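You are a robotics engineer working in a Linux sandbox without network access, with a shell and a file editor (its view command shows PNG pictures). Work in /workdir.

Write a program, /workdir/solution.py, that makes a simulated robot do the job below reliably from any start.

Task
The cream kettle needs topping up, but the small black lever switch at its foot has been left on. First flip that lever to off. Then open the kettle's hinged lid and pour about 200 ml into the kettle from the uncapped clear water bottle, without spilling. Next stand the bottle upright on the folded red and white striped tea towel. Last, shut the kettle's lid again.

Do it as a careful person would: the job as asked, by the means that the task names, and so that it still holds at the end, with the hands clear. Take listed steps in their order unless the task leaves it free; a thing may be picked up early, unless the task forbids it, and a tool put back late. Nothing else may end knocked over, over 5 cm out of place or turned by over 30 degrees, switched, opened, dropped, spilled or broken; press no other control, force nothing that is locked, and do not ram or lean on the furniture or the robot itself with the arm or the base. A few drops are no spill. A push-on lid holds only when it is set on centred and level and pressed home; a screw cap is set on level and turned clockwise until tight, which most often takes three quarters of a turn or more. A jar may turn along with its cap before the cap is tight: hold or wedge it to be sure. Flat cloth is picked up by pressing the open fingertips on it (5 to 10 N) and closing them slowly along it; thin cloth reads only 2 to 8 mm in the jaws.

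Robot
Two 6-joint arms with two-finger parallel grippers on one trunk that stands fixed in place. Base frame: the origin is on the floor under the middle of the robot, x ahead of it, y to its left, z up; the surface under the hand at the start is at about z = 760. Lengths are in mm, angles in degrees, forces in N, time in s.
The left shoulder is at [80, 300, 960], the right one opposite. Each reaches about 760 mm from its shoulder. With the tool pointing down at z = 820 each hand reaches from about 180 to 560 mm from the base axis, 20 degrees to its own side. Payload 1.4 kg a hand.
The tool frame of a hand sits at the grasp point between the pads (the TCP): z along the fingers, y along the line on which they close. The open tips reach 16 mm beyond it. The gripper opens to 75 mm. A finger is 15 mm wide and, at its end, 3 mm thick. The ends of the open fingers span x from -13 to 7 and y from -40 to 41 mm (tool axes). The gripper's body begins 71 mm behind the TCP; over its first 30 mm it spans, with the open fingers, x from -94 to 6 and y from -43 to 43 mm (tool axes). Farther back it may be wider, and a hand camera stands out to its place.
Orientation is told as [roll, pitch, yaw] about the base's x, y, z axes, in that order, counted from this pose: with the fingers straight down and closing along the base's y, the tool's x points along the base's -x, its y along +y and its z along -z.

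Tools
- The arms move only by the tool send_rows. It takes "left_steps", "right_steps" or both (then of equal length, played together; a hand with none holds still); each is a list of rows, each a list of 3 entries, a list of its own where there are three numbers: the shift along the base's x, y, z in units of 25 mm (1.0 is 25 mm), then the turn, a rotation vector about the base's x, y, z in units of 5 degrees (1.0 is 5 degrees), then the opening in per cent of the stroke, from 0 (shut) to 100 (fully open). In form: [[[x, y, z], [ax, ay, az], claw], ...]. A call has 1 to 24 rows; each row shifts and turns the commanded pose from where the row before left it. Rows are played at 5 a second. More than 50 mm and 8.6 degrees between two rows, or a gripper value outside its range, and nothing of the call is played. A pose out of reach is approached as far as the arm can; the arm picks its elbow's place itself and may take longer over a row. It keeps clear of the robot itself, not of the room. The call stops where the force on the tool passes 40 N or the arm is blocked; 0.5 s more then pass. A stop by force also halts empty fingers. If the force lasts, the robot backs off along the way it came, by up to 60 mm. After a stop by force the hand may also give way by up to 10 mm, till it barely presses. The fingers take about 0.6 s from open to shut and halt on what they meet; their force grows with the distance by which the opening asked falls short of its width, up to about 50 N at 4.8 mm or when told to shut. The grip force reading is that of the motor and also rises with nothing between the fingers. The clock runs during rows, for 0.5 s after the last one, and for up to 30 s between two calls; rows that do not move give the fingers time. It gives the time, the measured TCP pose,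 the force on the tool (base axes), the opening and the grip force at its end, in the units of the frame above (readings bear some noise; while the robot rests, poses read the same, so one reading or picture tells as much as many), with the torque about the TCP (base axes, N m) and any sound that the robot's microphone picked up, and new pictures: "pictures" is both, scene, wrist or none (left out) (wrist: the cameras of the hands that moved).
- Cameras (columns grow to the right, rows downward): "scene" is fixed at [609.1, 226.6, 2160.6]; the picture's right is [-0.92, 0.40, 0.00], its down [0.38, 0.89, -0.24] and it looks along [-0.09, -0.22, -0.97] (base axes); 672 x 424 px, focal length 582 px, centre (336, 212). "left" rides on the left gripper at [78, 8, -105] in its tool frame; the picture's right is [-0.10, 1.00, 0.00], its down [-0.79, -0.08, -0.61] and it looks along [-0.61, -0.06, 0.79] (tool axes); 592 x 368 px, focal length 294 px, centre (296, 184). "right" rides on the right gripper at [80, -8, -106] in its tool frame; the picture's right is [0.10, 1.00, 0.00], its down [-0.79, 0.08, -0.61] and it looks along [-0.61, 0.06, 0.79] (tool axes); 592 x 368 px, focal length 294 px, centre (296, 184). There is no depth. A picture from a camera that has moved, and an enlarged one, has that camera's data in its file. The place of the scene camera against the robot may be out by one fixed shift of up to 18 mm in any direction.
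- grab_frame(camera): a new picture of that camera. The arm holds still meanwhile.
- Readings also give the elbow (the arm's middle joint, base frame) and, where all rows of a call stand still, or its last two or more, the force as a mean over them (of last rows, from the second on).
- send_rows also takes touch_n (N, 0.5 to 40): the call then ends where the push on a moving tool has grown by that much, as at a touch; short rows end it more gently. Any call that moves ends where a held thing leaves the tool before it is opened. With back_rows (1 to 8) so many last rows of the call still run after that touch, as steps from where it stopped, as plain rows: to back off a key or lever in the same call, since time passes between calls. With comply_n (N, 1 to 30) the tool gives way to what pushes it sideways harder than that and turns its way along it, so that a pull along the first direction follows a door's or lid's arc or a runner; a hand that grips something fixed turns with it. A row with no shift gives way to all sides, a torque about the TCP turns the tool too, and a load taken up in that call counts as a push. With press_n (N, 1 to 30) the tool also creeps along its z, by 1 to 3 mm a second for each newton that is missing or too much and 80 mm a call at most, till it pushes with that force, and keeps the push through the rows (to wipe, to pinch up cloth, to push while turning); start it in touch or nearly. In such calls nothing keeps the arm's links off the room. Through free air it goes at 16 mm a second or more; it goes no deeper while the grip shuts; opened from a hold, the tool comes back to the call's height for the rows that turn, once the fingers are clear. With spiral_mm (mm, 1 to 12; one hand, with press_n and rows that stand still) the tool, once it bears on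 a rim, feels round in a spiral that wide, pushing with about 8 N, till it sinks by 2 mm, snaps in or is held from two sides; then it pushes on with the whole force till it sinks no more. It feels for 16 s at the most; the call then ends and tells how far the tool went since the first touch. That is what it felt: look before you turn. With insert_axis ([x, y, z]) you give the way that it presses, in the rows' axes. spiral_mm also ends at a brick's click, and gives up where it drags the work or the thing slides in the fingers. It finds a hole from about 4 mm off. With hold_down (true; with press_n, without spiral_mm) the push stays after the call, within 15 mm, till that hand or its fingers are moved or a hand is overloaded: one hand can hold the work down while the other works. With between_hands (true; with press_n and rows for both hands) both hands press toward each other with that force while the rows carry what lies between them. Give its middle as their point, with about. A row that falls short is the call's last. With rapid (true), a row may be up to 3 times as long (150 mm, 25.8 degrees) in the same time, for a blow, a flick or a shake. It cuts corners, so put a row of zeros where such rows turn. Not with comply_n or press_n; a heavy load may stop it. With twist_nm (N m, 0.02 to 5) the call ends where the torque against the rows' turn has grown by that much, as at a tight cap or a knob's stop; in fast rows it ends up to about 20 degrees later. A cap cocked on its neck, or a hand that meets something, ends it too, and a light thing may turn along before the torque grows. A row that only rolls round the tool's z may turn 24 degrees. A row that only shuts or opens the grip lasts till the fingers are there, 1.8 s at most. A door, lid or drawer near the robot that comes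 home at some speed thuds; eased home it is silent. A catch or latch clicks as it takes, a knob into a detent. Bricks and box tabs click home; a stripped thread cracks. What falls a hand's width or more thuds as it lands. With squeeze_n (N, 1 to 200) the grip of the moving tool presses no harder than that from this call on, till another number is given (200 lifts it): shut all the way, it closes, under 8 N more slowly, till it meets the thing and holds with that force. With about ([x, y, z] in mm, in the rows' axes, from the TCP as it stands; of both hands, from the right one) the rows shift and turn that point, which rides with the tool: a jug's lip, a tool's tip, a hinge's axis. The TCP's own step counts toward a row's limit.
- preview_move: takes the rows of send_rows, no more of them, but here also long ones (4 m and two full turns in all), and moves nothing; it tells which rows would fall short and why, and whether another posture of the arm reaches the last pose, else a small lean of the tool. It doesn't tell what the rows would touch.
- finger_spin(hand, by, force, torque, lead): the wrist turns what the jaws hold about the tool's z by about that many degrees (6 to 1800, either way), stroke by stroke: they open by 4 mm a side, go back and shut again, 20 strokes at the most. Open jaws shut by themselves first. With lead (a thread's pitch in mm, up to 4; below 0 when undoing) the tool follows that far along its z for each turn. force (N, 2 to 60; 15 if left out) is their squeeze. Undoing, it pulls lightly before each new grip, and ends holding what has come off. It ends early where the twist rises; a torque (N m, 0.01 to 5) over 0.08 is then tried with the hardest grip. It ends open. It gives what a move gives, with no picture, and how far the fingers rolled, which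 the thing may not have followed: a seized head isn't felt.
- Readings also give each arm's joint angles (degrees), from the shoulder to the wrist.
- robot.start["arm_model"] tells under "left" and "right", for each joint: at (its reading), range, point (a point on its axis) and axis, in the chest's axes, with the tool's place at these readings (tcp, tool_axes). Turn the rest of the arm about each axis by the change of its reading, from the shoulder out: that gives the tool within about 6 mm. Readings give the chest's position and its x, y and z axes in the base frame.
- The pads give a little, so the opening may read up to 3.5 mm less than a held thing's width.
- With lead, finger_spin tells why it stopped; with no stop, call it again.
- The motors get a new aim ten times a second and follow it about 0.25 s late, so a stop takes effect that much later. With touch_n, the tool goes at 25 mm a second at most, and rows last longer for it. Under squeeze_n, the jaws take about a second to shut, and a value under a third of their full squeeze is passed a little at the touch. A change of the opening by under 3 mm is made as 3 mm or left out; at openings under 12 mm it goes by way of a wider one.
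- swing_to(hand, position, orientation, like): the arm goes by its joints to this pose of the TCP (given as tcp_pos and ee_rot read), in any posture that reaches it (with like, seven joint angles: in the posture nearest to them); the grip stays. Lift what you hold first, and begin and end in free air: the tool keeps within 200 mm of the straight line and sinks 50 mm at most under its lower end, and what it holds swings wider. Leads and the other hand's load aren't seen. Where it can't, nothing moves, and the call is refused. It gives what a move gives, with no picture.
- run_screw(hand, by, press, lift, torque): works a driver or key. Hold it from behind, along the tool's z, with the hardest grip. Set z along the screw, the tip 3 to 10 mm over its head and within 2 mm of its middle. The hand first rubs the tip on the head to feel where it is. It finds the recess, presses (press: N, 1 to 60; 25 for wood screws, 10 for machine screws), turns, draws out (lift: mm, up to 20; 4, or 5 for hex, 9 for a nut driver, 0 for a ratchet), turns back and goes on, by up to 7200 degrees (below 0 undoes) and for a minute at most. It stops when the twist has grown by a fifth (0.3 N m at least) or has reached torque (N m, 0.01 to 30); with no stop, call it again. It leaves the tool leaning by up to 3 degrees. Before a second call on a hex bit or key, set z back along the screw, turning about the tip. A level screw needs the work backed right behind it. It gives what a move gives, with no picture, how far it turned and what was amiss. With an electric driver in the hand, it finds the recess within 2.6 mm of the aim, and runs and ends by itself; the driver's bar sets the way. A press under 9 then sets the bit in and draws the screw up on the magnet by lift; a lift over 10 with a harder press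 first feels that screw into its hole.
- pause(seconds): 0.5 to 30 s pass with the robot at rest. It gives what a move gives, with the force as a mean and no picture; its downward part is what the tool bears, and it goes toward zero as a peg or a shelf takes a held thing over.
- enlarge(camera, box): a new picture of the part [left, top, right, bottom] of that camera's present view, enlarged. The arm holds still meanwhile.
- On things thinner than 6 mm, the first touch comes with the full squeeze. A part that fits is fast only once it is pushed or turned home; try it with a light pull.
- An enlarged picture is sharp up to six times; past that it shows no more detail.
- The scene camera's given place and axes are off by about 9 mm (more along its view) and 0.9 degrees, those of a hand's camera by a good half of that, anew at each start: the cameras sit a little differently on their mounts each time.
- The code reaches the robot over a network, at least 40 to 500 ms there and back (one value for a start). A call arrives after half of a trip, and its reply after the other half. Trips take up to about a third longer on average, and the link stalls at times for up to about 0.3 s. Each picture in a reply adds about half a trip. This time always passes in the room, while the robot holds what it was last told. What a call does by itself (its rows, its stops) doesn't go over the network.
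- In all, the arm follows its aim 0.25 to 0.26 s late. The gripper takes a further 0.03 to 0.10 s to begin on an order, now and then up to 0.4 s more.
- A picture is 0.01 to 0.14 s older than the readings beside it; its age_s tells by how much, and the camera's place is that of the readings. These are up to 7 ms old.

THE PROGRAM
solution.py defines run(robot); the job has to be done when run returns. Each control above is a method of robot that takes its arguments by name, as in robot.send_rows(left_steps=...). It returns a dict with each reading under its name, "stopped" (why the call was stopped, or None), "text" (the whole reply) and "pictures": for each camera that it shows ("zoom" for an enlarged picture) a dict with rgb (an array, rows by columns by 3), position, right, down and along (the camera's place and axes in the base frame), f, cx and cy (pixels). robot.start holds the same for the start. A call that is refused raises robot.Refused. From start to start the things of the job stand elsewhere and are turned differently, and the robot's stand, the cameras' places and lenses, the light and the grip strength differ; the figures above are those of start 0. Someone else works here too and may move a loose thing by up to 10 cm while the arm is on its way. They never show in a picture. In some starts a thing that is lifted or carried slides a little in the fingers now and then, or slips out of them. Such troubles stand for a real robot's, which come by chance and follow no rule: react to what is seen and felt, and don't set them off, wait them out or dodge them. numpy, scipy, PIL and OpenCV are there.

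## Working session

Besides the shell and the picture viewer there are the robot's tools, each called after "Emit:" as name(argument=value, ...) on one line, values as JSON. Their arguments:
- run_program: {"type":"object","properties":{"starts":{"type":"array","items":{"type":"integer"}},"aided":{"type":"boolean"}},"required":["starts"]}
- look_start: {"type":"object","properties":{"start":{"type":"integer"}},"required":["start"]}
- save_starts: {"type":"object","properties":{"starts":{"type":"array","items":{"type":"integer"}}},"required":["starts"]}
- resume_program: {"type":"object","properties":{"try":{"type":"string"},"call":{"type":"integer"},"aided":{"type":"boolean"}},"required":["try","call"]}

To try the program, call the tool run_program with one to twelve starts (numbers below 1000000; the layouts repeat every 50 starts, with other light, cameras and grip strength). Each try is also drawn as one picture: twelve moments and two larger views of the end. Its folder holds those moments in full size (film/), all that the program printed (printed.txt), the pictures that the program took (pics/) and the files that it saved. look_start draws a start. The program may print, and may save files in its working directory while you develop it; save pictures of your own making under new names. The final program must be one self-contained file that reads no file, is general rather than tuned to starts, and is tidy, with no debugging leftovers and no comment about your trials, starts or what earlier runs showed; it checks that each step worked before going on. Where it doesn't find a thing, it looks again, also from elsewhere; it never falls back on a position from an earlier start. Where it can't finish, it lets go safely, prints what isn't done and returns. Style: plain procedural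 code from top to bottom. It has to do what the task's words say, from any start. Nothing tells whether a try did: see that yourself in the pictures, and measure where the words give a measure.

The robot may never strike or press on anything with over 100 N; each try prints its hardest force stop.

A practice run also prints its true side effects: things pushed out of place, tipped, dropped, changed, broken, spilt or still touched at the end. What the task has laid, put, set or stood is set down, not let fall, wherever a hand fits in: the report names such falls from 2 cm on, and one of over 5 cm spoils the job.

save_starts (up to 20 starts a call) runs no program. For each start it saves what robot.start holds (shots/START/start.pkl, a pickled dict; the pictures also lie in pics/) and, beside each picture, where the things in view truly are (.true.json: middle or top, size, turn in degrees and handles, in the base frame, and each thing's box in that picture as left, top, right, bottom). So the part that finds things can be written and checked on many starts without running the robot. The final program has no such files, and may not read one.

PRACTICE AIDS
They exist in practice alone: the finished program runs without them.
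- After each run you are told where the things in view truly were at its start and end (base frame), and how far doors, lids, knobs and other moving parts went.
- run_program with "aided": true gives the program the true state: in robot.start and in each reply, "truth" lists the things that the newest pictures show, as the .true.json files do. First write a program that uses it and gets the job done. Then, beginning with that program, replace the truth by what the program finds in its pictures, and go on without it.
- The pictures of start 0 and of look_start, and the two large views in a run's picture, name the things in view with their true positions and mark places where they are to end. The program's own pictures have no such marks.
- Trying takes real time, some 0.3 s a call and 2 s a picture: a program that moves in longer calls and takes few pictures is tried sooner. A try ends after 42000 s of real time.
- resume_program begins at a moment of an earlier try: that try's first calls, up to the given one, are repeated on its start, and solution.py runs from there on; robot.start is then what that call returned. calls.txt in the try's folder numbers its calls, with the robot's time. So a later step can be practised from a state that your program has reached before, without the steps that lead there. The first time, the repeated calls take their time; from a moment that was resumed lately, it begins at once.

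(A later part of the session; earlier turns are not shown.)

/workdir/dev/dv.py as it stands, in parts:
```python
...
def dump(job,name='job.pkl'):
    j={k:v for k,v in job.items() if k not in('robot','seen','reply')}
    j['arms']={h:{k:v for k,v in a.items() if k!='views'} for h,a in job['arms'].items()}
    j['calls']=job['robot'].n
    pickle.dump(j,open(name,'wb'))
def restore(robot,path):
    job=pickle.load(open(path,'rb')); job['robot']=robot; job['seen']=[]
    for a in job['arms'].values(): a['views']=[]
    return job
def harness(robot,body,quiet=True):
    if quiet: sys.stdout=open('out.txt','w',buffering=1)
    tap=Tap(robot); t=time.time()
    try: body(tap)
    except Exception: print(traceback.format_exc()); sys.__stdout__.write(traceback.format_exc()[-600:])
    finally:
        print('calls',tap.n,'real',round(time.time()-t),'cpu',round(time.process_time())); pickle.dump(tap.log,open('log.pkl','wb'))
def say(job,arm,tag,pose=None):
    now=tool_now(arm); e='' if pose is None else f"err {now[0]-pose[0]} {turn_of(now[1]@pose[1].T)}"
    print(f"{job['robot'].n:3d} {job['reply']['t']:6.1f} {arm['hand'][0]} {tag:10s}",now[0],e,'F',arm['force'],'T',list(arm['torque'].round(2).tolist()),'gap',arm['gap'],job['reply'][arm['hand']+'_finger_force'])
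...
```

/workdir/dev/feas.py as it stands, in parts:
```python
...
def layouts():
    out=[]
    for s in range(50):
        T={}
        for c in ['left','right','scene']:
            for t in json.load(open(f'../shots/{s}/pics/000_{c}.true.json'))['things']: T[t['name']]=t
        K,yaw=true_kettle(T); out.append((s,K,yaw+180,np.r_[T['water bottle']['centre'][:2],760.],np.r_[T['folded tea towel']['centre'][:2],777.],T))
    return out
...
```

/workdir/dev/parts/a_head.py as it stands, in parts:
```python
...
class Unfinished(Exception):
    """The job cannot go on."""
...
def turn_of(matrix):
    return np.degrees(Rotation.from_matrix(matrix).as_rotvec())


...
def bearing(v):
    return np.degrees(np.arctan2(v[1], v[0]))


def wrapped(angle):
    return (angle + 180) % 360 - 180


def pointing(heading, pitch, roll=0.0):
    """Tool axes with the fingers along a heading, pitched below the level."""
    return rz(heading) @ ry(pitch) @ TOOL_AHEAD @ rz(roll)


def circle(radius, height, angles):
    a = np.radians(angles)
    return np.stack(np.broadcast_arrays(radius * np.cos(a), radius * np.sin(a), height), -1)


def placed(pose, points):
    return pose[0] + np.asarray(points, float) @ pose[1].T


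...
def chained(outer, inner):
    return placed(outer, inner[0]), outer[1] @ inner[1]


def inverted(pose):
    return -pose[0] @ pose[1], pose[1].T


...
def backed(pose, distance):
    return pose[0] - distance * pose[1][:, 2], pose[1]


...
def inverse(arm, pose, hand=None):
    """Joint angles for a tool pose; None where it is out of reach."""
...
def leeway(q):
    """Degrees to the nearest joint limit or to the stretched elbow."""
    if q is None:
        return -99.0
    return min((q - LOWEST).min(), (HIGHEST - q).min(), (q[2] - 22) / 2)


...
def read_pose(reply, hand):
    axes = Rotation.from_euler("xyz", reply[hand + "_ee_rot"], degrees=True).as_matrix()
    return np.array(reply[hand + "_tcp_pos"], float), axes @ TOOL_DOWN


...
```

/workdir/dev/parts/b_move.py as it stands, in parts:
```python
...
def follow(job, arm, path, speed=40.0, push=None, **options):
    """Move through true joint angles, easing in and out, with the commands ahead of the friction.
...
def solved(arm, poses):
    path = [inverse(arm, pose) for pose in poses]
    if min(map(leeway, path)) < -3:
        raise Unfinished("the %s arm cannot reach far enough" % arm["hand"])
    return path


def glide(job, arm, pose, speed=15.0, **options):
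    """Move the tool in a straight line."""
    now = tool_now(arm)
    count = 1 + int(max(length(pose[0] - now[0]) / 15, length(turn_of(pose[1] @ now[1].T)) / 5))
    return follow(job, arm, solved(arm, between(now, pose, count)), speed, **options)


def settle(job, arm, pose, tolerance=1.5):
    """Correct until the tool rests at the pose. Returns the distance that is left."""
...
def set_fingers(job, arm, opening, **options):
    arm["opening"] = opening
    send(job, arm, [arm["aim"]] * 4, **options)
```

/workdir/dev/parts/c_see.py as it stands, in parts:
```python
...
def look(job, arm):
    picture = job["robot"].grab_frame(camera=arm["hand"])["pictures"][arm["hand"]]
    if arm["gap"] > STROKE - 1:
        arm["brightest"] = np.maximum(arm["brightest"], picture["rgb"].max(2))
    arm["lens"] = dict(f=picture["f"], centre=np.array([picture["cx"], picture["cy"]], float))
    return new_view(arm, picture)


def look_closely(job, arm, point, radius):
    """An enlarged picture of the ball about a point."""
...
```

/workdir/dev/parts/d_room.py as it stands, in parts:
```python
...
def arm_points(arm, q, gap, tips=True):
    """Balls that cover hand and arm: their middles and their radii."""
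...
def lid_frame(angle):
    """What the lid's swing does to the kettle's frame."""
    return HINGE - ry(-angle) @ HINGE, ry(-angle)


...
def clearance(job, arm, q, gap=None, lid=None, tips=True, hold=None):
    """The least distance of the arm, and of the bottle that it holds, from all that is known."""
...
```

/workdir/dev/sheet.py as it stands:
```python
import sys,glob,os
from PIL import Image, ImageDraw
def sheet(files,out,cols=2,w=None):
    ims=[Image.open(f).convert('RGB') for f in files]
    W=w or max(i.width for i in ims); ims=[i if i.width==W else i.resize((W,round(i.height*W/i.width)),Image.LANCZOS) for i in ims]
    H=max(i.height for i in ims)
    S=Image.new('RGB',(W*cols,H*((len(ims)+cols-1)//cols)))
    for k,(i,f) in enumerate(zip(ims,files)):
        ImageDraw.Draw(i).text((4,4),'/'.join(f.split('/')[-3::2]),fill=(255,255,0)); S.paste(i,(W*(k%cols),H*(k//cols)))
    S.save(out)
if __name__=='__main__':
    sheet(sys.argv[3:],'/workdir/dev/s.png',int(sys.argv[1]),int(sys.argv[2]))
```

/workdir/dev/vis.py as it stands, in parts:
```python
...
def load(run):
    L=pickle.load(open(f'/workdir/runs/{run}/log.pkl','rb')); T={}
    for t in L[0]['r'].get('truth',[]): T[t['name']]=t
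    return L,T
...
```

View /workdir/dev/s.png

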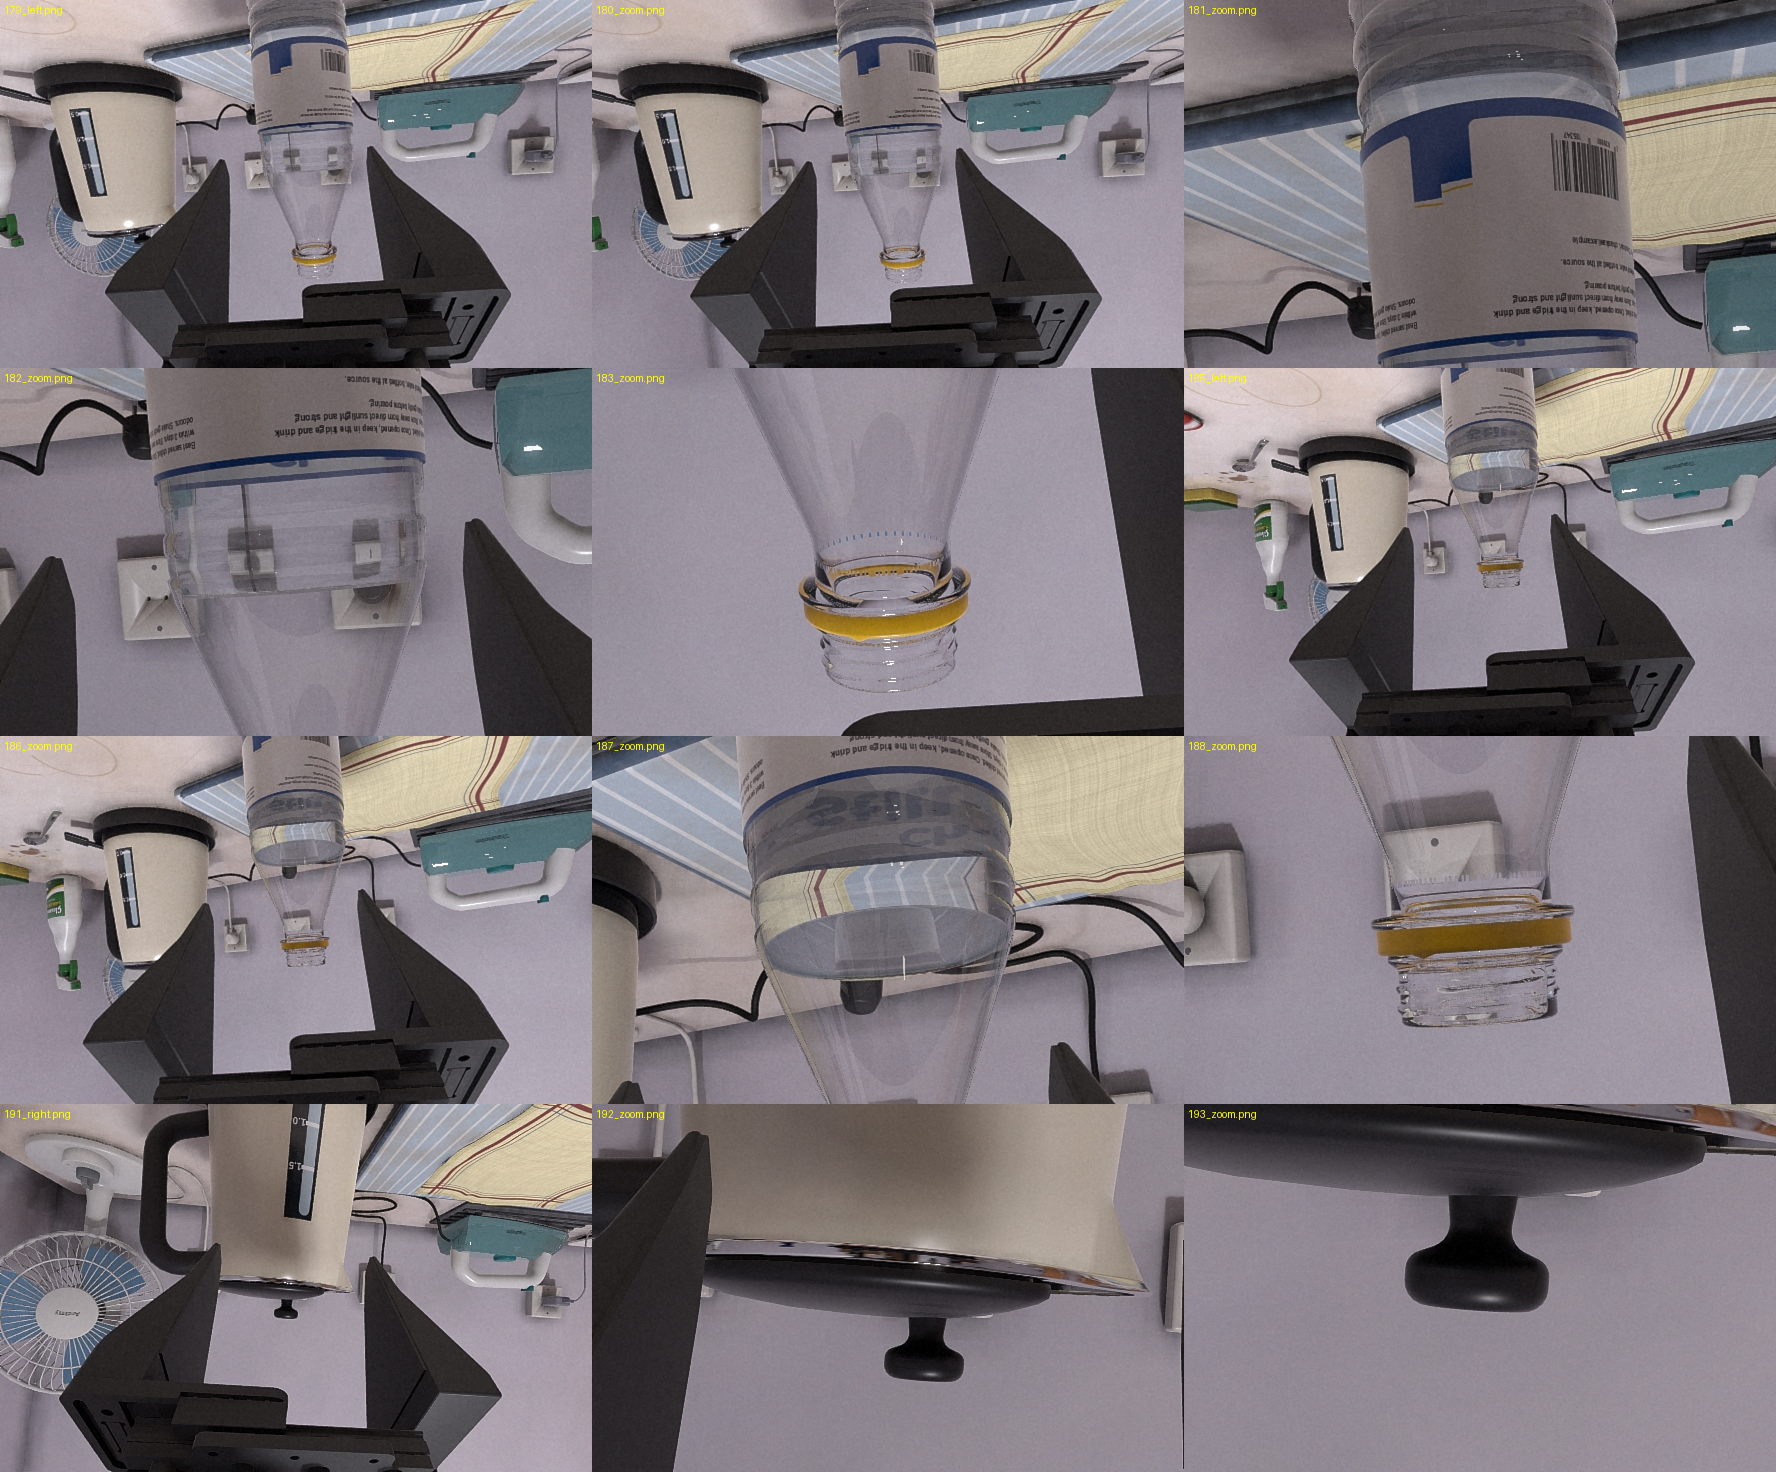

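```bash
cd /workdir; cat runs/014_start0/out.txt | cut -c1-220; python3 - <<'E'
import json
T=json.load(open('/workdir/shots/0/pics/000_scene.true.json')) if __import__('os').path.exists('/workdir/shots/0/pics/000_scene.true.json') else None
import glob; print(glob.glob('/workdir/shots/0/*'),glob.glob('/workdir/shots/0/*/*'))
if T:
    for t in (T if isinstance(T,list) else T['things']):
        if 'kettle' in t['name'] or 'bottle' in t['name']: print(t)
E
```

```text
  1  359.1 r F2         [705.  -98.4 994.4] err [0.7 1.6 2.3] [ 0.3 -0.4  0.4] F [-0.1 -0.6 -0.6] T [-0.01, 0.02, -0.02] gap 22.8 50.1
     kettle lid 0.0 [702.0, -140.0, 874.0] 0 -90.0
  3  360.7 r F3         [705.2 -98.2 995. ] err [1.  1.7 2.9] [ 0.4 -0.5  0.4] F [ 1.6  1.3 -0.8] T [0.05, -0.05, 0.01] gap 22.8 49.9
     kettle lid 0.0 [702.0, -140.0, 874.0] 0 -90.0
  5  362.2 r F4         [705.1 -97.5 996. ] err [0.8 2.5 4. ] [ 0.4 -0.7  0.4] F [ 4.8  1.8 -2.6] T [0.01, -0.01, 0.0] gap 22.8 49.8
     kettle lid 0.0 [702.0, -140.0, 874.0] 0 -90.0
  7  363.8 r F5         [705.4 -98.3 996.7] err [1.1 1.7 4.7] [ 0.4 -0.8  0.3] F [ 4.8  2.1 -2.4] T [0.0, 0.18, 0.02] gap 22.8 49.9
     kettle lid 0.0 [702.0, -140.0, 874.0] 0 -90.0
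  9  366.8 r F6         [706.  -98.  998.9] err [1.8 1.9 6.8] [ 0.5 -0.3  0.2] F [-14.8  -4.3 -10.3] T [0.18, -0.21, -0.05] gap 22.8 49.9
     kettle lid 0.2 [702.0, -140.0, 874.0] 0 -90.0
   ! 11 send_rows stopped in row 9 (right hand): the held thing left the tool; the commanded pose is now the measured one ['stopped in row 9 (right hand): the held thing left the tool; the commanded pose is now the measu
 11  369.9 r F7         [ 728.   -90.9 1147.2] err [ 23.7   9.1 155.2] [  6.7 -24.2  -0.4] F [-0.8 -1.1 -0.2] T [-0.01, 0.01, 0.02] gap 0.0 38.6
     kettle lid 2.8 [704.0, -146.0, 874.0] 0 -79.0
offset [0. 0. 0.]
 13  372.9 r relax      [ 705.8  -98.6 1008.5] err [ 1.5  2.5 12.9] [ 0.8 -2.2  0.3] F [-2.3 -0.3  2.9] T [-0.1, 0.09, -0.05] gap 0.0 38.4
     kettle lid 2.5 [704.0, -146.0, 874.0] 0 -79.0
calls 14 real 215 cpu 1
['/workdir/shots/0/start.pkl', '/workdir/shots/0/pics'] ['/workdir/shots/0/pics/000_scene.png', '/workdir/shots/0/pics/000_left.json', '/workdir/shots/0/pics/000_left.png', '/workdir/shots/0/pics/000_scene.json', '/workdir/shots/0/pics/000_scene.true.json', '/workdir/shots/0/pics/000_right.true.json', '/workdir/shots/0/pics/000_right.png', '/workdir/shots/0/pics/000_left.true.json', '/workdir/shots/0/pics/000_right.json']
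{'name': 'kettle switch', 'centre': [604.0, -165.0, 789.0], 'handles': [[599.0, -168.0, 791.0]], 'moves': 'turns', 'axis': [0.5, -0.87, 0.0], 'pivot': [637.0, -146.0, 798.0], 'now': 14.0, 'shut_open': [0.0, 14.0], 'box': [271, 184, 288, 202]}
{'name': 'kettle lid', 'centre': [701.0, -113.0, 975.0], 'handles': [[700.0, -97.0, 998.0]], 'moves': 'turns', 'axis': [1.0, 0.0, 0.0], 'pivot': [700.0, -172.0, 975.0], 'now': -0.0, 'shut_open': [0.0, 82.0], 'box': [211, 179, 268, 235]}
{'name': 'water bottle', 'centre': [534.0, 203.0, 866.0], 'size': [64.0, 64.0, 213.0], 'yaw': 98.0, 'tilt': 0, 'foot_top_z': [760.0, 973.0], 'box': [353, 305, 384, 336]}
{'name': 'kettle', 'centre': [700.0, -141.0, 874.0], 'size': [219.0, 156.0, 196.0], 'yaw': -90.0, 'tilt': 0, 'foot_top_z': [776.0, 972.0], 'handles': [[700.0, -235.0, 889.0]], 'box': [215, 158, 285, 260]}
{'name': 'kettle base', 'centre': [700.0, -110.0, 771.0], 'size': [179.0, 179.0, 23.0], 'yaw': -90.0, 'tilt': 0, 'foot_top_z': [760.0, 783.0], 'box': [215, 192, 291, 266]}
```

```bash
cd /workdir; cat > solution.py <<'E'
import sys; sys.path.insert(0,'/workdir/dev')
from dv import *
def body(robot):
    job=restore(robot,'/workdir/runs/013_start0/job.pkl'); job['reply']=robot.start
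    T=lambda n:robot.truth[n]['now']
    K=job['kettle']; arm=job['arms']['right']
    def tr(n='kettle lid'): look(job,arm); print('    ',n,T(n),robot.truth['kettle']['centre'],robot.truth['kettle']['tilt'],robot.truth['kettle']['yaw'])
    def kp(ang,lead=0,h=15,pitch=3,back=0,up=0,at=(-6,0,-6)):
        axes=ry(-lead)@pointing(-90+h,pitch)
        return backed(chained(job['kettle'],chained(lid_frame(ang),(KNOB+up*UP-axes@at,axes))),back)
    Z=np.zeros(3)
    set_fingers(job,arm,40); p=kp(0); glide(job,arm,p,6); settle(job,arm,p); say(job,arm,'at',p)
    look(job,arm); look_closely(job,arm,placed(K,KNOB),35)
    set_fingers(job,arm,0); say(job,arm,'grip',p)
    for lead,f in ((0,1.5),(4,1.5),(8,1.5),(12,1.5),(16,1.5),(20,1.5),(24,2),(28,2.5),(32,3),(36,3.5)):
        p=kp(0,lead); glide(job,arm,p,8,push=K[1]@[.7,0,f]); say(job,arm,f'L{lead}',p); tr(); look_closely(job,arm,placed(K,KNOB),35)
        print('       offset',arm['aim'][0]-read_pose(job['reply'],'right')[0],turn_of(arm['aim'][1]@read_pose(job['reply'],'right')[1].T),inverse(arm,arm['aim'],WRIST_TO_TCP)-arm['read']-arm['sag'])
        if T('kettle lid')>2.5 or arm['gap']<5 or robot.truth['kettle']['tilt']>4: break
    a=T('kettle lid'); glide(job,arm,kp(a,lead-a),8,push=Z); say(job,arm,'relax',kp(a,lead-a)); tr()
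    if a<2.5 or arm['gap']<5: return
    l0=lead-a; a0=a
    for b in (20,35,50,60,70,78,84):
        if b<a: continue
        follow(job,arm,solved(arm,[kp(x,l0*(84-x)/(84-a0)) for x in np.linspace(a,b,4)[1:]]),10,push=Z); a=b; say(job,arm,f'a{a}',kp(a)); tr()
        if arm['gap']<5 or robot.truth['kettle']['tilt']>3: return
    dump(job,'job2.pkl')
    for b in (84,76,68,60,52,44,36):
        follow(job,arm,solved(arm,[kp(x) for x in np.linspace(a,b,4)[1:]]),10,push=Z); a=b; say(job,arm,f'a{a}',kp(a)); tr()
        set_fingers(job,arm,44); robot.pause(seconds=1); tr()
        if abs(T('kettle lid')-a)>20: break
        set_fingers(job,arm,0)
def run(robot): harness(robot,body)
E
```

```text
(no output)
```

Emit:
resume_program(try="013_start0", call=174, aided=true)

```text
start 0: the program ran to its end; ended at 418 s after 46 calls; force stops 0; side effects: none; picture: runs/015_start0/film.png
truly, at the start (base frame, mm): kettle switch middle [604.0, -165.0, 789.0], turned to 14.0 degrees (shut 0.0, open 14.0); kettle lid middle [701.0, -113.0, 975.0], turned to -0.0 degrees (shut 0.0, open 82.0); water bottle middle [534.0, 203.0, 866.0], turned 98.0 degrees; kettle middle [700.0, -141.0, 874.0], turned -90.0 degrees; folded tea towel middle [405.0, -193.0, 768.0], turned -27.0 degrees; lid middle [450.0, -350.0, 766.0], turned -90.0 degrees; lid middle [400.0, -500.0, 913.0], turned -90.0 degrees; coffee jar middle [400.0, -500.0, 841.0], turned -90.0 degrees; dial middle [530.0, -450.0, 808.0], turned to 0.0 degrees (shut 0.0, open 355.0); kitchen timer middle [530.0, -450.0, 777.0], turned -90.0 degrees; teaspoon middle [590.0, -220.0, 767.0], turned -78.0 degrees; sponge middle [640.0, -510.0, 776.0]; kettle base middle [700.0, -110.0,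 771.0], turned -90.0 degrees; mobile phone middle [625.0, 575.0, 765.0], turned 76.0 degrees; table ironing board middle [765.0, 250.0, 768.0], turned -90.0 degrees; creased handkerchief middle [768.0, 247.0, 777.0], its own corners [[626.0, 385.0, 778.0], [628.0, 126.0, 780.0], [893.0, 120.0, 777.0], [891.0, 379.0, 781.0]], 100% lying open
truly, at the end (base frame, mm): kettle switch middle [606.0, -166.0, 798.0], turned to 0.0 degrees (shut 0.0, open 14.0); kettle lid middle [703.0, -114.0, 978.0], turned to 2.8 degrees (shut 0.0, open 82.0); water bottle middle [534.0, 203.0, 866.0], turned 98.0 degrees; kettle middle [703.0, -142.0, 874.0], turned -90.0 degrees; folded tea towel middle [405.0, -193.0, 768.0], turned -27.0 degrees; kettle base middle [700.0, -110.0, 771.0], turned -90.0 degrees; kettle cord middle [863.0, -109.0, 791.0]; teaspoon middle [590.0, -220.0, 767.0], turned -78.0 degrees; spray bottle trigger middle [764.0, -474.0, 985.0], turned to -0.0 degrees (shut 0.0, open 20.0); desk fan vanes middle [925.0, -431.0, 1025.0], turned to 0.0 degrees (shut 0.0, open 180.0); desk fan speed dial middle [897.0, -423.0, 807.0], turned to 0.0 degrees (shut 0.0, open 120.0); spray bottle middle [770.0, -510.0, 895.0], turned -80.0 degrees; kettle plug middle [990.0, -15.0, 781.0], turned -88.0 degrees; dial middle [530.0, -450.0, 808.0], turned to 0.0 degrees (shut 0.0, open 355.0); desk fan middle [965.0, -441.0, 959.0], turned -105.0 degrees; kitchen timer middle [530.0, -450.0, 777.0], turned -90.0 degrees
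truly, parts that move: kettle switch turns from 0 (shut) to 14 (open) degrees: 14 at the start, -0 to 14 on the way, 0 at the end; kettle lid turns from 0 (shut) to 82 (open) degrees: -0 at the start, -0 to 82 on the way, 2.8 at the end; dial turns from 0 (shut) to 355 (open) degrees: 0 at the start, 0 to 0 on the way, 0 at the end; spray bottle trigger turns from 0 (shut) to 20 (open) degrees: -0 at the start, -0 to -0 on the way, -0 at the end; desk fan speed dial turns from 0 (shut) to 120 (open) degrees: 0 at the start, 0 to 0 on the way, 0 at the end; desk fan vanes turns from 0 (shut) to 180 (open) degrees: 0 at the start, 0 to 0 on the way, 0 at the end
```

```bash
cd /workdir; cat runs/015_start0/out.txt | cut -c1-200; ls runs/015_start0/pics/*.png | xargs -n1 basename | tr '\n' ' '
```

```text
  4  365.2 r at         [710.4 -99.  987.7] err [ 0.2 -0.7 -0. ] [ 0.1  0.  -0.2] F [-1.5 -0.7 -0.2] T [0.01, -0.06, 0.01] gap 39.8 0.1
  7  367.5 r grip       [710.5 -97.9 988. ] err [0.4 0.4 0.3] [-0.1 -0.   0.1] F [-4.6 -1.5  0.9] T [-0.1, 0.03, -0.03] gap 22.1 49.9
  8  369.2 r L0         [710.2 -96.5 988.8] err [0.  1.8 1.1] [-0.  -0.1  0.3] F [-2.5 -1.1  0.1] T [-0.1, 0.12, 0.02] gap 22.1 49.8
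     kettle lid 0.0 [702.0, -141.0, 874.0] 0 -90.0
       offset [ 0.7  5.6 10.8] [ 1.2 -1.7  1.1] [ 0.2 -0.5 -0.3 -1.7  0.5  0.5]
 11  371.6 r L4         [709.8 -94.6 992.8] err [-0.4  3.3  5. ] [-0.5 -1.   0.3] F [0.4 0.6 2. ] T [-0.31, 0.24, -0.16] gap 22.1 50.2
     kettle lid 3.2 [702.0, -140.0, 874.0] 0 -91.0
       offset [0.  4.8 3.8] [ 1.6 -0.7  1.2] [ 0.1 -0.1 -0.  -1.5  0.8  1.2]
 14  373.9 r relax      [710.1 -97.8 992.5] err [-0.   1.4  0.6] [-0.5 -1.  -0.1] F [ 0.1  1.1 -0.1] T [-0.17, -0.2, -0.26] gap 22.1 50.2
     kettle lid 3.2 [702.0, -140.0, 874.0] 0 -91.0
 16  378.0 r a20        [ 711.5 -107.3 1011.8] err [ 1.2  1.2 -0.4] [-0.1 -0.7  0. ] F [2.6 1.9 0.3] T [-0.15, -0.05, -0.23] gap 22.1 49.8
     kettle lid 19.6 [703.0, -141.0, 874.0] 0 -90.0
 18  381.8 r a35        [ 710.5 -120.5 1027.4] err [ 0.1  0.7 -0. ] [-0.1 -0.7  0.3] F [2.  0.7 0. ] T [-0.09, -0.18, -0.13] gap 22.1 50.3
     kettle lid 34.9 [703.0, -141.0, 874.0] 0 -90.0
 20  385.6 r a50        [ 710.2 -137.9 1039.7] err [-0.5 -0.4  0.8] [-0.1 -0.2  0.3] F [-3.5 -1.2  2.1] T [-0.09, 0.06, 0.13] gap 22.1 50.3
     kettle lid 50.1 [703.0, -141.0, 874.0] 0 -90.0
 22  388.6 r a60        [ 710.5 -150.3 1045.1] err [-0.3 -0.5  1.1] [-0.1 -0.5  0.1] F [-3.8 -0.9  0.5] T [-0.12, -0.11, -0.11] gap 22.1 50.0
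     kettle lid 60.0 [703.0, -141.0, 874.0] 0 -90.0
 24  391.6 r a70        [ 710.6 -162.8 1047.8] err [-0.4 -0.1  0.9] [-0.7 -0.4  0.3] F [3.1 0.6 1.4] T [-0.1, -0.12, 0.08] gap 22.1 49.8
     kettle lid 69.4 [703.0, -142.0, 874.0] 0 -90.0
 26  394.2 r a78        [ 710.3 -173.9 1048.9] err [-0.8 -0.6  1.3] [-0.5 -0.4 -0. ] F [ 0.4 -0.1 -0.6] T [-0.07, -0.34, 0.04] gap 22.1 49.7
     kettle lid 77.6 [703.0, -142.0, 874.0] 0 -90.0
 28  396.6 r a84        [ 710.1 -180.6 1048.1] err [-1.1  0.7  1. ] [-1.9 -0.4  0. ] F [1.5 0.3 2.7] T [-0.4, 0.21, -0.03] gap 22.1 50.0
     kettle lid 82.0 [703.0, -142.0, 874.0] 0 -90.0
 30  398.0 r a84        [ 710.2 -180.6 1048.2] err [-1.   0.7  1.1] [-1.9 -0.4  0. ] F [-2.   0.4  2.1] T [-0.33, -0.04, -0.12] gap 22.1 50.3
     kettle lid 82.0 [703.0, -142.0, 874.0] 0 -90.0
     kettle lid 82.0 [703.0, -142.0, 874.0] 0 -90.0
 36  406.0 r a76        [ 710.4 -171.2 1047.6] err [-0.6 -0.5  0. ] [ 0.9 -0.7  0.2] F [-1.8 -0.5 -0.8] T [0.04, 0.09, 0.01] gap 22.1 49.9
     kettle lid 75.2 [703.0, -142.0, 874.0] 0 -90.0
     kettle lid 75.1 [703.0, -142.0, 874.0] 0 -90.0
 42  413.9 r a68        [ 709.8 -159.7 1046.7] err [-1.2  0.4  0.2] [ 0.5 -0.6  0.2] F [ 0.1 -0.7  0.5] T [0.05, -0.07, 0.04] gap 22.1 50.5
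     kettle lid 67.1 [703.0, -142.0, 874.0] 0 -90.0
     kettle lid 2.8 [703.0, -142.0, 874.0] 0 -90.0
calls 46 real 83 cpu 1
216_right.png 217_zoom.png 220_right.png 221_zoom.png 223_right.png 224_zoom.png 226_right.png 228_right.png 230_right.png 233_right.png 235_right.png 237_right.png 239_right.png 241_right.png 243_right.png 246_right.png 250_right.png 253_right.png 256_right.png 259_right.png 
```

```bash
cd /workdir/runs/015_start0/pics; python3 /workdir/dev/sheet.py 3 592 216_right.png 217_zoom.png 221_zoom.png 224_zoom.png 233_right.png 246_right.png
```

```text
(no output)
```

View /workdir/dev/s.png

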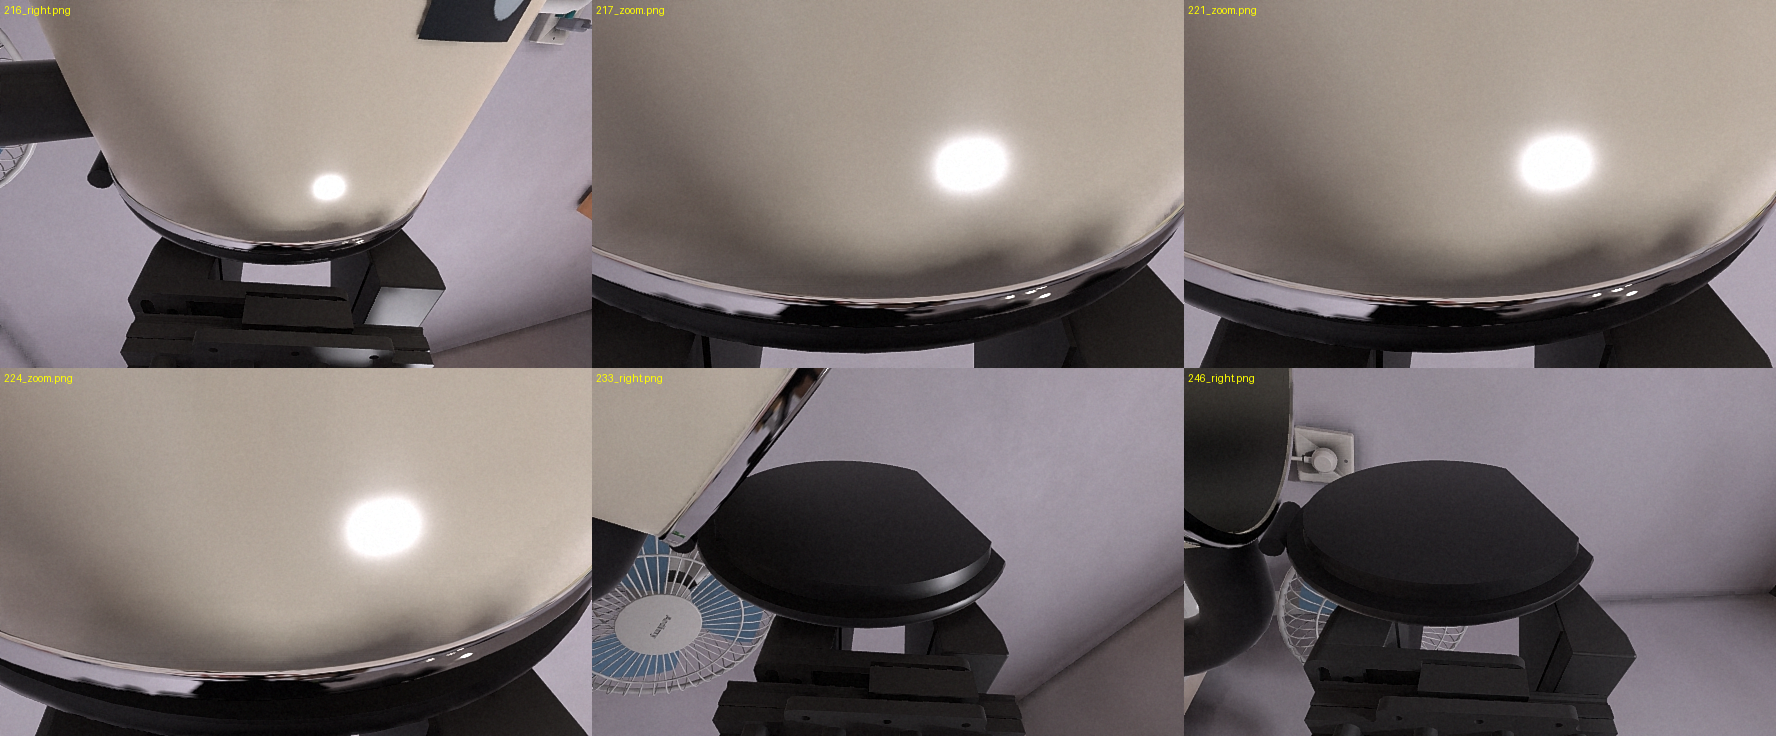

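```bash
cd /workdir
cat dev/feas.py | head -70; cat dev/t4.py; python3 dev/t4.py 2>/dev/null | cut -c1-130; grep -n "" runs/015_start0/calls.txt | sed -n '172,225p' | cut -c1-100 | grep -n -E "20[0-9]" | head -12
```

```text
from lib import *
import json,itertools
def layouts():
    out=[]
    for s in range(50):
        T={}
        for c in ['left','right','scene']:
            for t in json.load(open(f'../shots/{s}/pics/000_{c}.true.json'))['things']: T[t['name']]=t
        K,yaw=true_kettle(T); out.append((s,K,yaw+180,np.r_[T['water bottle']['centre'][:2],760.],np.r_[T['folded tea towel']['centre'][:2],777.],T))
    return out
def hand_pts(gap):
    P=[(x,s*(gap/2+y),z) for s in(-1,1) for x,y,z in[(6,3,16),(-7,3,16),(6,14,-25),(-40,14,-25),(6,30,-62),(-25,30,-62),(-50,30,-62),(-72,30,-62),(-94,30,-62)]]
    P+=[(x,y,z) for x in(6,-44,-94) for y in(-43,0,43) for z in(-62,-100)]
    P+=[(79+x,y,-106+z) for x in(-18,18) for y in(-26,26) for z in(-18,18)]+[(40,0,-108)]
    P+=[(-44+x,y,z) for x,y in((35,0),(-35,0),(0,35),(0,-35)) for z in(-130,-170)]
    return np.array(P,float)
BP=np.array([(r*np.cos(a),r*np.sin(a),z) for r,z in[(31,3),(32,40),(32,90),(32,135),(24,158),(18,175),(16,195),(13,213)] for a in np.radians(np.arange(0,360,30))])
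def kettle_dist(P,K,head,lid):
    L=(P-K)@rz(head); r=np.hypot(L[:,0],L[:,1]); z=L[:,2]
    def box(*d):
        d=np.array(d); return np.linalg.norm(np.maximum(d,0),axis=0)+np.minimum(d.max(0),0)
    D=[box(r-(82-0.1*z),z-213),box(r-90,z-24),box(np.hypot(L[:,0]-55,L[:,1])-25,abs(z-200)-13),box(abs(L[:,0]+100)-42,abs(L[:,1])-13,abs(z-125)-85)]
    Q=(L-[-62,0,215])@ry(-lid); D.append(box(np.hypot(Q[:,0]-62,Q[:,1])-62,abs(Q[:,2]-3)-7))
    return np.min(D,0)
def grasp_R(al): return ry(al)@FWD
def pour_pose(K,beta,th,gam,al,hg,back,high):
    Rb=rz(beta)@ry(th)@rz(gam); lip=K+rz(beta)@[-back,0,213+high]
    foot=lip-rz(beta)@ry(th)@[12,0,213]
    return foot,Rb,foot+Rb@[0,0,hg],Rb@grasp_R(al)
if __name__=='__main__':
  LY=layouts(); Ks={(tuple(K.round(-1)),hd) for s,K,hd,B,T,_ in LY}
  for al,hg in[(0,125),(10,110),(20,100),(20,85),(30,80)]:
    print('al',al,'hg',hg)
    for h in SIDE:
        row=[]
        for K,hd in sorted(Ks):
            K=np.array(K); best=None
            for high in(20,30,40,55,70):
                for beta in hd+180+np.arange(-120,121,10):
                    for gam in range(-180,180,10):
                        m=99;c=99
                        for th in(86,60):
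                            foot,Rb,p,R=pour_pose(K,beta,th,gam,al,hg,28,high+(86-th)*.4); q=ik(h,p,R); m=min(m,margin(q),99 if q is None else q[2]-35)
                            if m<6: break
                            c=min(c,kettle_dist(np.vstack([p+hand_pts(64)@R.T,foot+BP@Rb.T]),K,hd,82).min())
                        if m>=6 and c>13 and(best is None or m>best[0]): best=(round(m),high,int((beta+180)%360-180),gam)
                if best: break
            row.append(f"{K[0]:.0f},{K[1]:.0f}:"+('-' if not best else '%d/h%d/b%d/g%d'%best))
        print(' ',h[0],' '.join(row))
from feas import *
import cv2
LY=layouts()
names={}
for s,K,hd,B,Tw,T in LY:
    for c in ['left','right','scene']:
        for t in json.load(open(f'../shots/{s}/pics/000_{c}.true.json'))['things']:
            if 'size' in t or 'corners' in t:
                P=(np.array(t['centre'])-K)@rz(hd-90)
                names.setdefault(t['name'],{})[s]=(P,t.get('size'),t.get('foot_top_z',[0,t.get('top_z')]),t.get('yaw',0)-hd+90)
for n,d in names.items():
    P=np.array([v[0] for v in d.values()]); v=list(d.values())[0]
    print(n,len(d),P.min(0)[:2].round(),P.max(0)[:2].round(),v[1],v[2],round(v[3]))
print()
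for s,K,hd,B,Tw,T in LY: print(s,K[:2].round(),hd,B[:2],Tw[:2],end=' | ' if s%2==0 else '\n')
29:200:200 394.2 s send_rows
30:201:201 394.3 s grab_frame
31:202:202 396.6 s send_rows
32:203:203 396.8 s grab_frame
33:204:204 398.0 s send_rows
34:205:205 398.1 s grab_frame
35:206:206 399.9 s send_rows
36:207:207 401.6 s pause
37:208:208 401.8 s grab_frame
38:209:209 403.6 s send_rows
```

```bash
cd /workdir/dev; python3 t4.py | cut -c1-150; python3 - <<'E'
import sys; sys.path.insert(0,'/workdir/dev')
from feas import *
LY=layouts()
pickle=__import__('pickle'); pickle.dump([(s,K,hd,B,Tw,T) for s,K,hd,B,Tw,T in LY],open('/workdir/dev/layouts.pkl','wb'))
E
```

```text
water bottle 50 [-319.  104.] [-144.  326.] [64.0, 64.0, 213.0] [760.0, 973.0] 98
kettle 50 [  0. -31.] [  0. -31.] [219.0, 156.0, 196.0] [776.0, 972.0] -90
folded tea towel 50 [-337. -103.] [-253.  114.] [158.0, 164.0, 17.0] [759.0, 777.0] -27
lid 50 [-300. -390.] [-250. -239.] [66.0, 65.0, 26.0] [900.0, 926.0] -90
coffee jar 48 [-301. -390.] [-299. -389.] [80.0, 80.0, 163.0] [760.0, 923.0] -90
kitchen timer 47 [-170. -340.] [-170. -340.] [62.0, 62.0, 34.0] [760.0, 794.0] -90
teaspoon 50 [-110. -110.] [-110. -109.] [140.0, 29.0, 14.0] [760.0, 774.0] -78
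sponge 46 [ -60. -400.] [ -60. -400.] None [0, 792.0] 0
kettle base 40 [-1. -0.] [1. 0.] [179.0, 179.0, 23.0] [760.0, 783.0] -90
mobile phone 21 [-75. 685.] [-74. 685.] [71.0, 9.0, 146.0] [760.0, 769.0] 76
table ironing board 47 [ 65. 360.] [ 66. 360.] [480.0, 300.0, 16.0] [760.0, 776.0] -90
creased handkerchief 49 [ 68. 357.] [ 69. 358.] None [0, 781.0] 0
spray bottle 30 [  70. -400.] [  70. -400.] [111.0, 58.0, 270.0] [760.0, 1030.0] -80
kettle cord 3 [163.   1.] [163.   2.] None [0, 822.0] -45
iron cord 1 [321. 210.] [321. 210.] None [0, 900.0] -45
kettle plug 1 [290.  94.] [290.  94.] [36.0, 45.0, 46.0] [753.0, 809.0] -88
iron 3 [315. 514.] [315. 514.] [280.0, 115.0, 151.0] [774.0, 925.0] -90
grey charging lead 3 [190. 704.] [190. 704.] None [0, 930.0] -45
silicone iron rest 3 [316. 515.] [316. 515.] [310.0, 140.0, 14.0] [760.0, 774.0] -90
power bank 1 [-84. 785.] [-84. 785.] [62.0, 22.0, 100.0] [760.0, 782.0] 108

0 [ 700. -110.] 90.0 [534. 203.] [ 405. -193.] | 1 [ 650. -110.] 90.0 [401.  95.] [ 386. -161.]
2 [ 650. -110.] 90.0 [426. 171.] [352. -23.] | 3 [467. 452.] 135.0 [161. 554.] [234. 209.]
4 [650. -10.] 90.0 [381. 254.] [355. -71.] | 5 [ 650. -110.] 90.0 [504. 159.] [ 326. -114.]
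6 [650. -60.] 90.0 [379. 222.] [353. -75.] | 7 [700. -60.] 90.0 [422. 118.] [365. -66.]
8 [700. -60.] 90.0 [453. 167.] [418. -34.] | 9 [ 600. -110.] 90.0 [352. 111.] [323. -99.]
10 [ 650. -110.] 90.0 [349.  73.] [ 380. -121.] | 11 [700. -60.] 90.0 [429. 187.] [404. -97.]
12 [650. -10.] 90.0 [500. 289.] [371. -29.] | 13 [ 600. -110.] 90.0 [410. 216.] [310. -40.]
14 [650. -60.] 90.0 [425.  92.] [ 336. -122.] | 15 [600. -60.] 90.0 [417. 238.] [ 274. -114.]
16 [650. -10.] 90.0 [395. 207.] [379. -32.] | 17 [644. 134.] 135.0 [284. 148.] [ 513. -127.]
18 [650. -60.] 90.0 [362.  99.] [ 337. -141.] | 19 [600. -60.] 90.0 [400. 181.] [ 298. -163.]
20 [ 700. -110.] 90.0 [541. 182.] [ 381. -154.] | 21 [700. -60.] 90.0 [526. 251.] [413. -44.]
22 [650. -60.] 90.0 [360. 181.] [393.  -7.] | 23 [700. -60.] 90.0 [478. 167.] [368.   2.]
24 [650. -10.] 90.0 [355. 248.] [379. -12.] | 25 [600. -60.] 90.0 [450. 229.] [ 336. -104.]
26 [ 650. -110.] 90.0 [354.  46.] [ 371. -162.] | 27 [650. -10.] 90.0 [342. 215.] [344. -23.]
28 [ 650. -110.] 90.0 [421. 159.] [360. -92.] | 29 [650. -60.] 90.0 [409. 198.] [377. -42.]
30 [ 700. -110.] 90.0 [541. 144.] [ 414. -161.] | 31 [650. -10.] 90.0 [393. 130.] [356. -95.]
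32 [714.  63.] 135.0 [329.  54.] [ 448. -115.] | 33 [650. -10.] 90.0 [421. 238.] [344. -10.]
34 [600. -60.] 90.0 [341. 224.] [279. -79.] | 35 [ 700. -110.] 90.0 [525. 198.] [368. -31.]
36 [ 700. -110.] 90.0 [539. 119.] [ 369. -169.] | 37 [600. -60.] 90.0 [297.  89.] [ 330. -128.]
38 [650. -60.] 90.0 [413. 151.] [ 357. -108.] | 39 [ 650. -110.] 90.0 [387.  62.] [ 336. -107.]
40 [650. -60.] 90.0 [352. 175.] [327. -82.] | 41 [ 600. -110.] 90.0 [305.  48.] [ 289. -130.]
42 [650. -60.] 90.0 [493. 240.] [397.  54.] | 43 [600. -10.] 90.0 [431. 211.] [304. -61.]
44 [714.  63.] 135.0 [327.  53.] [ 479. -142.] | 45 [714.  63.] 135.0 [354. -28.] [ 493. -165.]
46 [700. -60.] 90.0 [520. 255.] [ 397. -107.] | 47 [ 650. -110.] 90.0 [415.  -6.] [ 327. -175.]
48 [700. -60.] 90.0 [457. 166.] [ 396. -118.] | 49 [600. -60.] 90.0 [401. 110.] [301. -85.]
```

```bash
cd /workdir; cat > dev/parts/g_carry.py <<'E'


# ---------------------------------------------------------------- planning for the bottle

def grip_of(pitch, height):
    """The bottle's pose in the hand that takes it from the side."""
    axes = pointing(0, pitch)
    return inverted((height * UP + (13 - 0.45 * pitch) * axes[:, 2], axes))


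def holding(bottle, hold):
    """The tool pose that gives the held bottle this pose."""
    return chained(bottle, inverted(hold))


def standing(foot, heading, back=0.0, up=0.0):
    return foot + circle(-back, up, heading), rz(heading)


def pouring(job, way, tilt):
    """The bottle's pose at a tilt, with its lip over the kettle from 45 degrees on."""
    heading, spin, high = way
    lip = placed(job["kettle"], [4, 0, RIM]) + circle(-24 - 2.3 * max(45 - tilt, 0), high + 0.9 * (85 - tilt), heading)
    axes = rz(heading) @ ry(tilt)
    return lip - axes @ LIP, axes @ rz(spin)


def rate(job, arm, poses, gap, hold=None, floor=-np.inf):
    """How comfortable these tool poses are, by the joints' leeway and the room; below 0 they will not do."""
    path = []
    for pose in poses:
        path.append(inverse(arm, pose))
        if leeway(path[-1]) < max(3, floor):
            return -1.0
    room = min(clearance(job, arm, q, gap, hold=hold) for q in path)
    return min(min(map(leeway, path)), 1.5 * (room - 6), 20)


def best_side(job, arm, hold, foot):
    """The rating and heading of the best way to reach a bottle that stands at foot."""
    ratings = [(rate(dict(job, bottle=None), arm, [holding(standing(foot, heading, *offset), hold)
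                                                   for offset in ((0, 0), (0, 40), (BOTTLE_NEAR, 15))], STROKE)
                - abs(wrapped(heading - bearing(foot - arm["root"]))) / 30, heading)
               for heading in range(-180, 180, 8)]
    return max(ratings)


def best_pour(job, arm, hold):
    """The rating of the best way to pour, and its heading, the bottle's spin and the lip's height."""
    best = -1.0, None
    spout = bearing(job["kettle"][1][:, 0])
    for high, spin, heading in itertools.product((35, 47, 60, 75), (90, 105, 75, 120, 60), range(70, 291, 11)):
        cost = (high - 35) / 5 + abs(spin - 90) / 10
        for way in ((spout + heading, spin, high), (spout + heading, -spin, high)):
            if 20 - cost > best[0]:
                poses = [holding(pouring(job, way, tilt), hold) for tilt in (92, 0, 75, 60, 45, 22)]
                rating = rate(dict(job, lid=LID_OPEN), arm, poses, 64, hold, best[0] + cost)
                if rating > 0:
                    best = max(best, (max(rating - cost, rating / 20), way), key=lambda entry: entry[0])
    return best


def plan_bottle(job):
    """The arm and the grip that serve best to take, pour and set down."""
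    best = 0.0, None
    for (pitch, height, cost), arm in itertools.product(GRIPS, job["arms"].values()):
        hold = grip_of(pitch, height)
        rating, heading = best_side(job, arm, hold, job["bottle"])
        rating = min(rating, best_side(job, arm, hold, job["towel"])[0])
        if rating - cost > best[0]:
            pour = best_pour(job, arm, hold)
            rating = min(rating, pour[0] + 5) if pour[1] else 0
            if max(rating - cost, rating / 20) > best[0]:
                best = max(rating - cost, rating / 20), (arm, hold, heading, pour, pitch)
    if best[1] is None:
        raise Unfinished("neither arm can take the bottle, pour from it and reach the towel")
    return best


LIP = np.array([12.0, 0, 213])
BOTTLE_NEAR = 75.0
GRIPS = ((12, 102, 0), (20, 92, 2), (6, 112, 3), (28, 85, 5))
E
cat > dev/t10.py <<'E'
from dv import *
LY=pickle.load(open('layouts.pkl','rb'))
base=pickle.load(open('/workdir/runs/011_start0/cal.pkl','rb'))
for a in base['arms'].values():
    a['tcp']=WRIST_TO_TCP; a['resting']=arm_points(a,PARKED+[12*a['side'],0,0,0,0,0],75)
for s,K,hd,B,Tw,T in LY:
    if len(sys.argv)>1 and str(s) not in sys.argv: continue
    job=dict(base,kettle=(K,rz(hd)),bottle=B,towel=Tw,lid=82.)
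    t=time.time()
    try:
        r,(arm,hold,heading,pour,pitch)=plan_bottle(job)
        print(s,K[:2].round(),hd,round(r,1),arm['hand'],'pitch',pitch,'take',np.round(best_side(job,arm,hold,B)),'put',np.round(best_side(job,arm,hold,Tw)),'pour',round(pour[0],1),wrapped(pour[1][0]).round(),pour[1][1:],round(time.time()-t,1))
    except Unfinished as e: print(s,e)
E
cd dev; python3 t10.py 0 1 3 9 12 13 15 17 20 24 32 36 37 41 42 44 45 47
```

```text
0 [ 700. -110.] 90.0 14.8 right pitch 20 take [17. 44.] put [19. 60.] pour 11.8 -57.0 (90, 75) 1.5
1 [ 650. -110.] 90.0 15.0 right pitch 20 take [17. 52.] put [19. 60.] pour 12.0 -57.0 (60, 60) 1.7
3 neither arm can take the bottle, pour from it and reach the towel
9 [ 600. -110.] 90.0 15.0 right pitch 20 take [17. 52.] put [18. 76.] pour 12.0 -57.0 (60, 60) 2.0
12 [650. -10.] 90.0 14.8 left pitch 20 take [ 17. -20.] put [ 19. -68.] pour 11.8 -79.0 (90, 75) 1.6
13 [ 600. -110.] 90.0 15.0 right pitch 20 take [17. 52.] put [19. 84.] pour 12.0 -57.0 (60, 60) 2.0
15 [600. -60.] 90.0 13.5 left pitch 20 take [16. 28.] put [ 20. -76.] pour 10.5 -112.0 (75, 75) 2.0
17 [644. 134.] 135.0 8.3 right pitch 12 take [ 8. 76.] put [20. 20.] pour 5.4 -34.0 (90, 75) 1.0
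20 [ 700. -110.] 90.0 14.8 right pitch 20 take [17. 44.] put [19. 68.] pour 11.8 -57.0 (90, 75) 1.5
24 [650. -10.] 90.0 14.8 right pitch 20 take [17. 60.] put [19. 68.] pour 11.8 -57.0 (90, 75) 1.9
32 [714.  63.] 135.0 13.9 left pitch 20 take [ 16. -84.] put [ 20. -44.] pour 10.9 54.0 (-90, 75) 2.2
36 [ 700. -110.] 90.0 14.8 right pitch 20 take [17. 44.] put [17. 60.] pour 11.8 -57.0 (90, 75) 1.5
37 [600. -60.] 90.0 15.0 right pitch 20 take [17. 68.] put [17. 76.] pour 12.0 -57.0 (60, 60) 2.0
41 [ 600. -110.] 90.0 12.9 left pitch 20 take [ 16. -84.] put [ 20. -76.] pour 9.9 -101.0 (75, 75) 2.0
42 [650. -60.] 90.0 14.8 right pitch 20 take [17. 52.] put [20. 44.] pour 11.8 -46.0 (60, 60) 2.0
44 [714.  63.] 135.0 13.9 left pitch 20 take [ 16. -84.] put [ 20. -44.] pour 10.9 54.0 (-90, 75) 2.3
45 [714.  63.] 135.0 13.9 left pitch 20 take [ 17. -68.] put [ 20. -44.] pour 10.9 54.0 (-90, 75) 2.1
47 [ 650. -110.] 90.0 12.6 right pitch 20 take [17. 36.] put [15. 68.] pour 12.0 -57.0 (60, 60) 1.9
```

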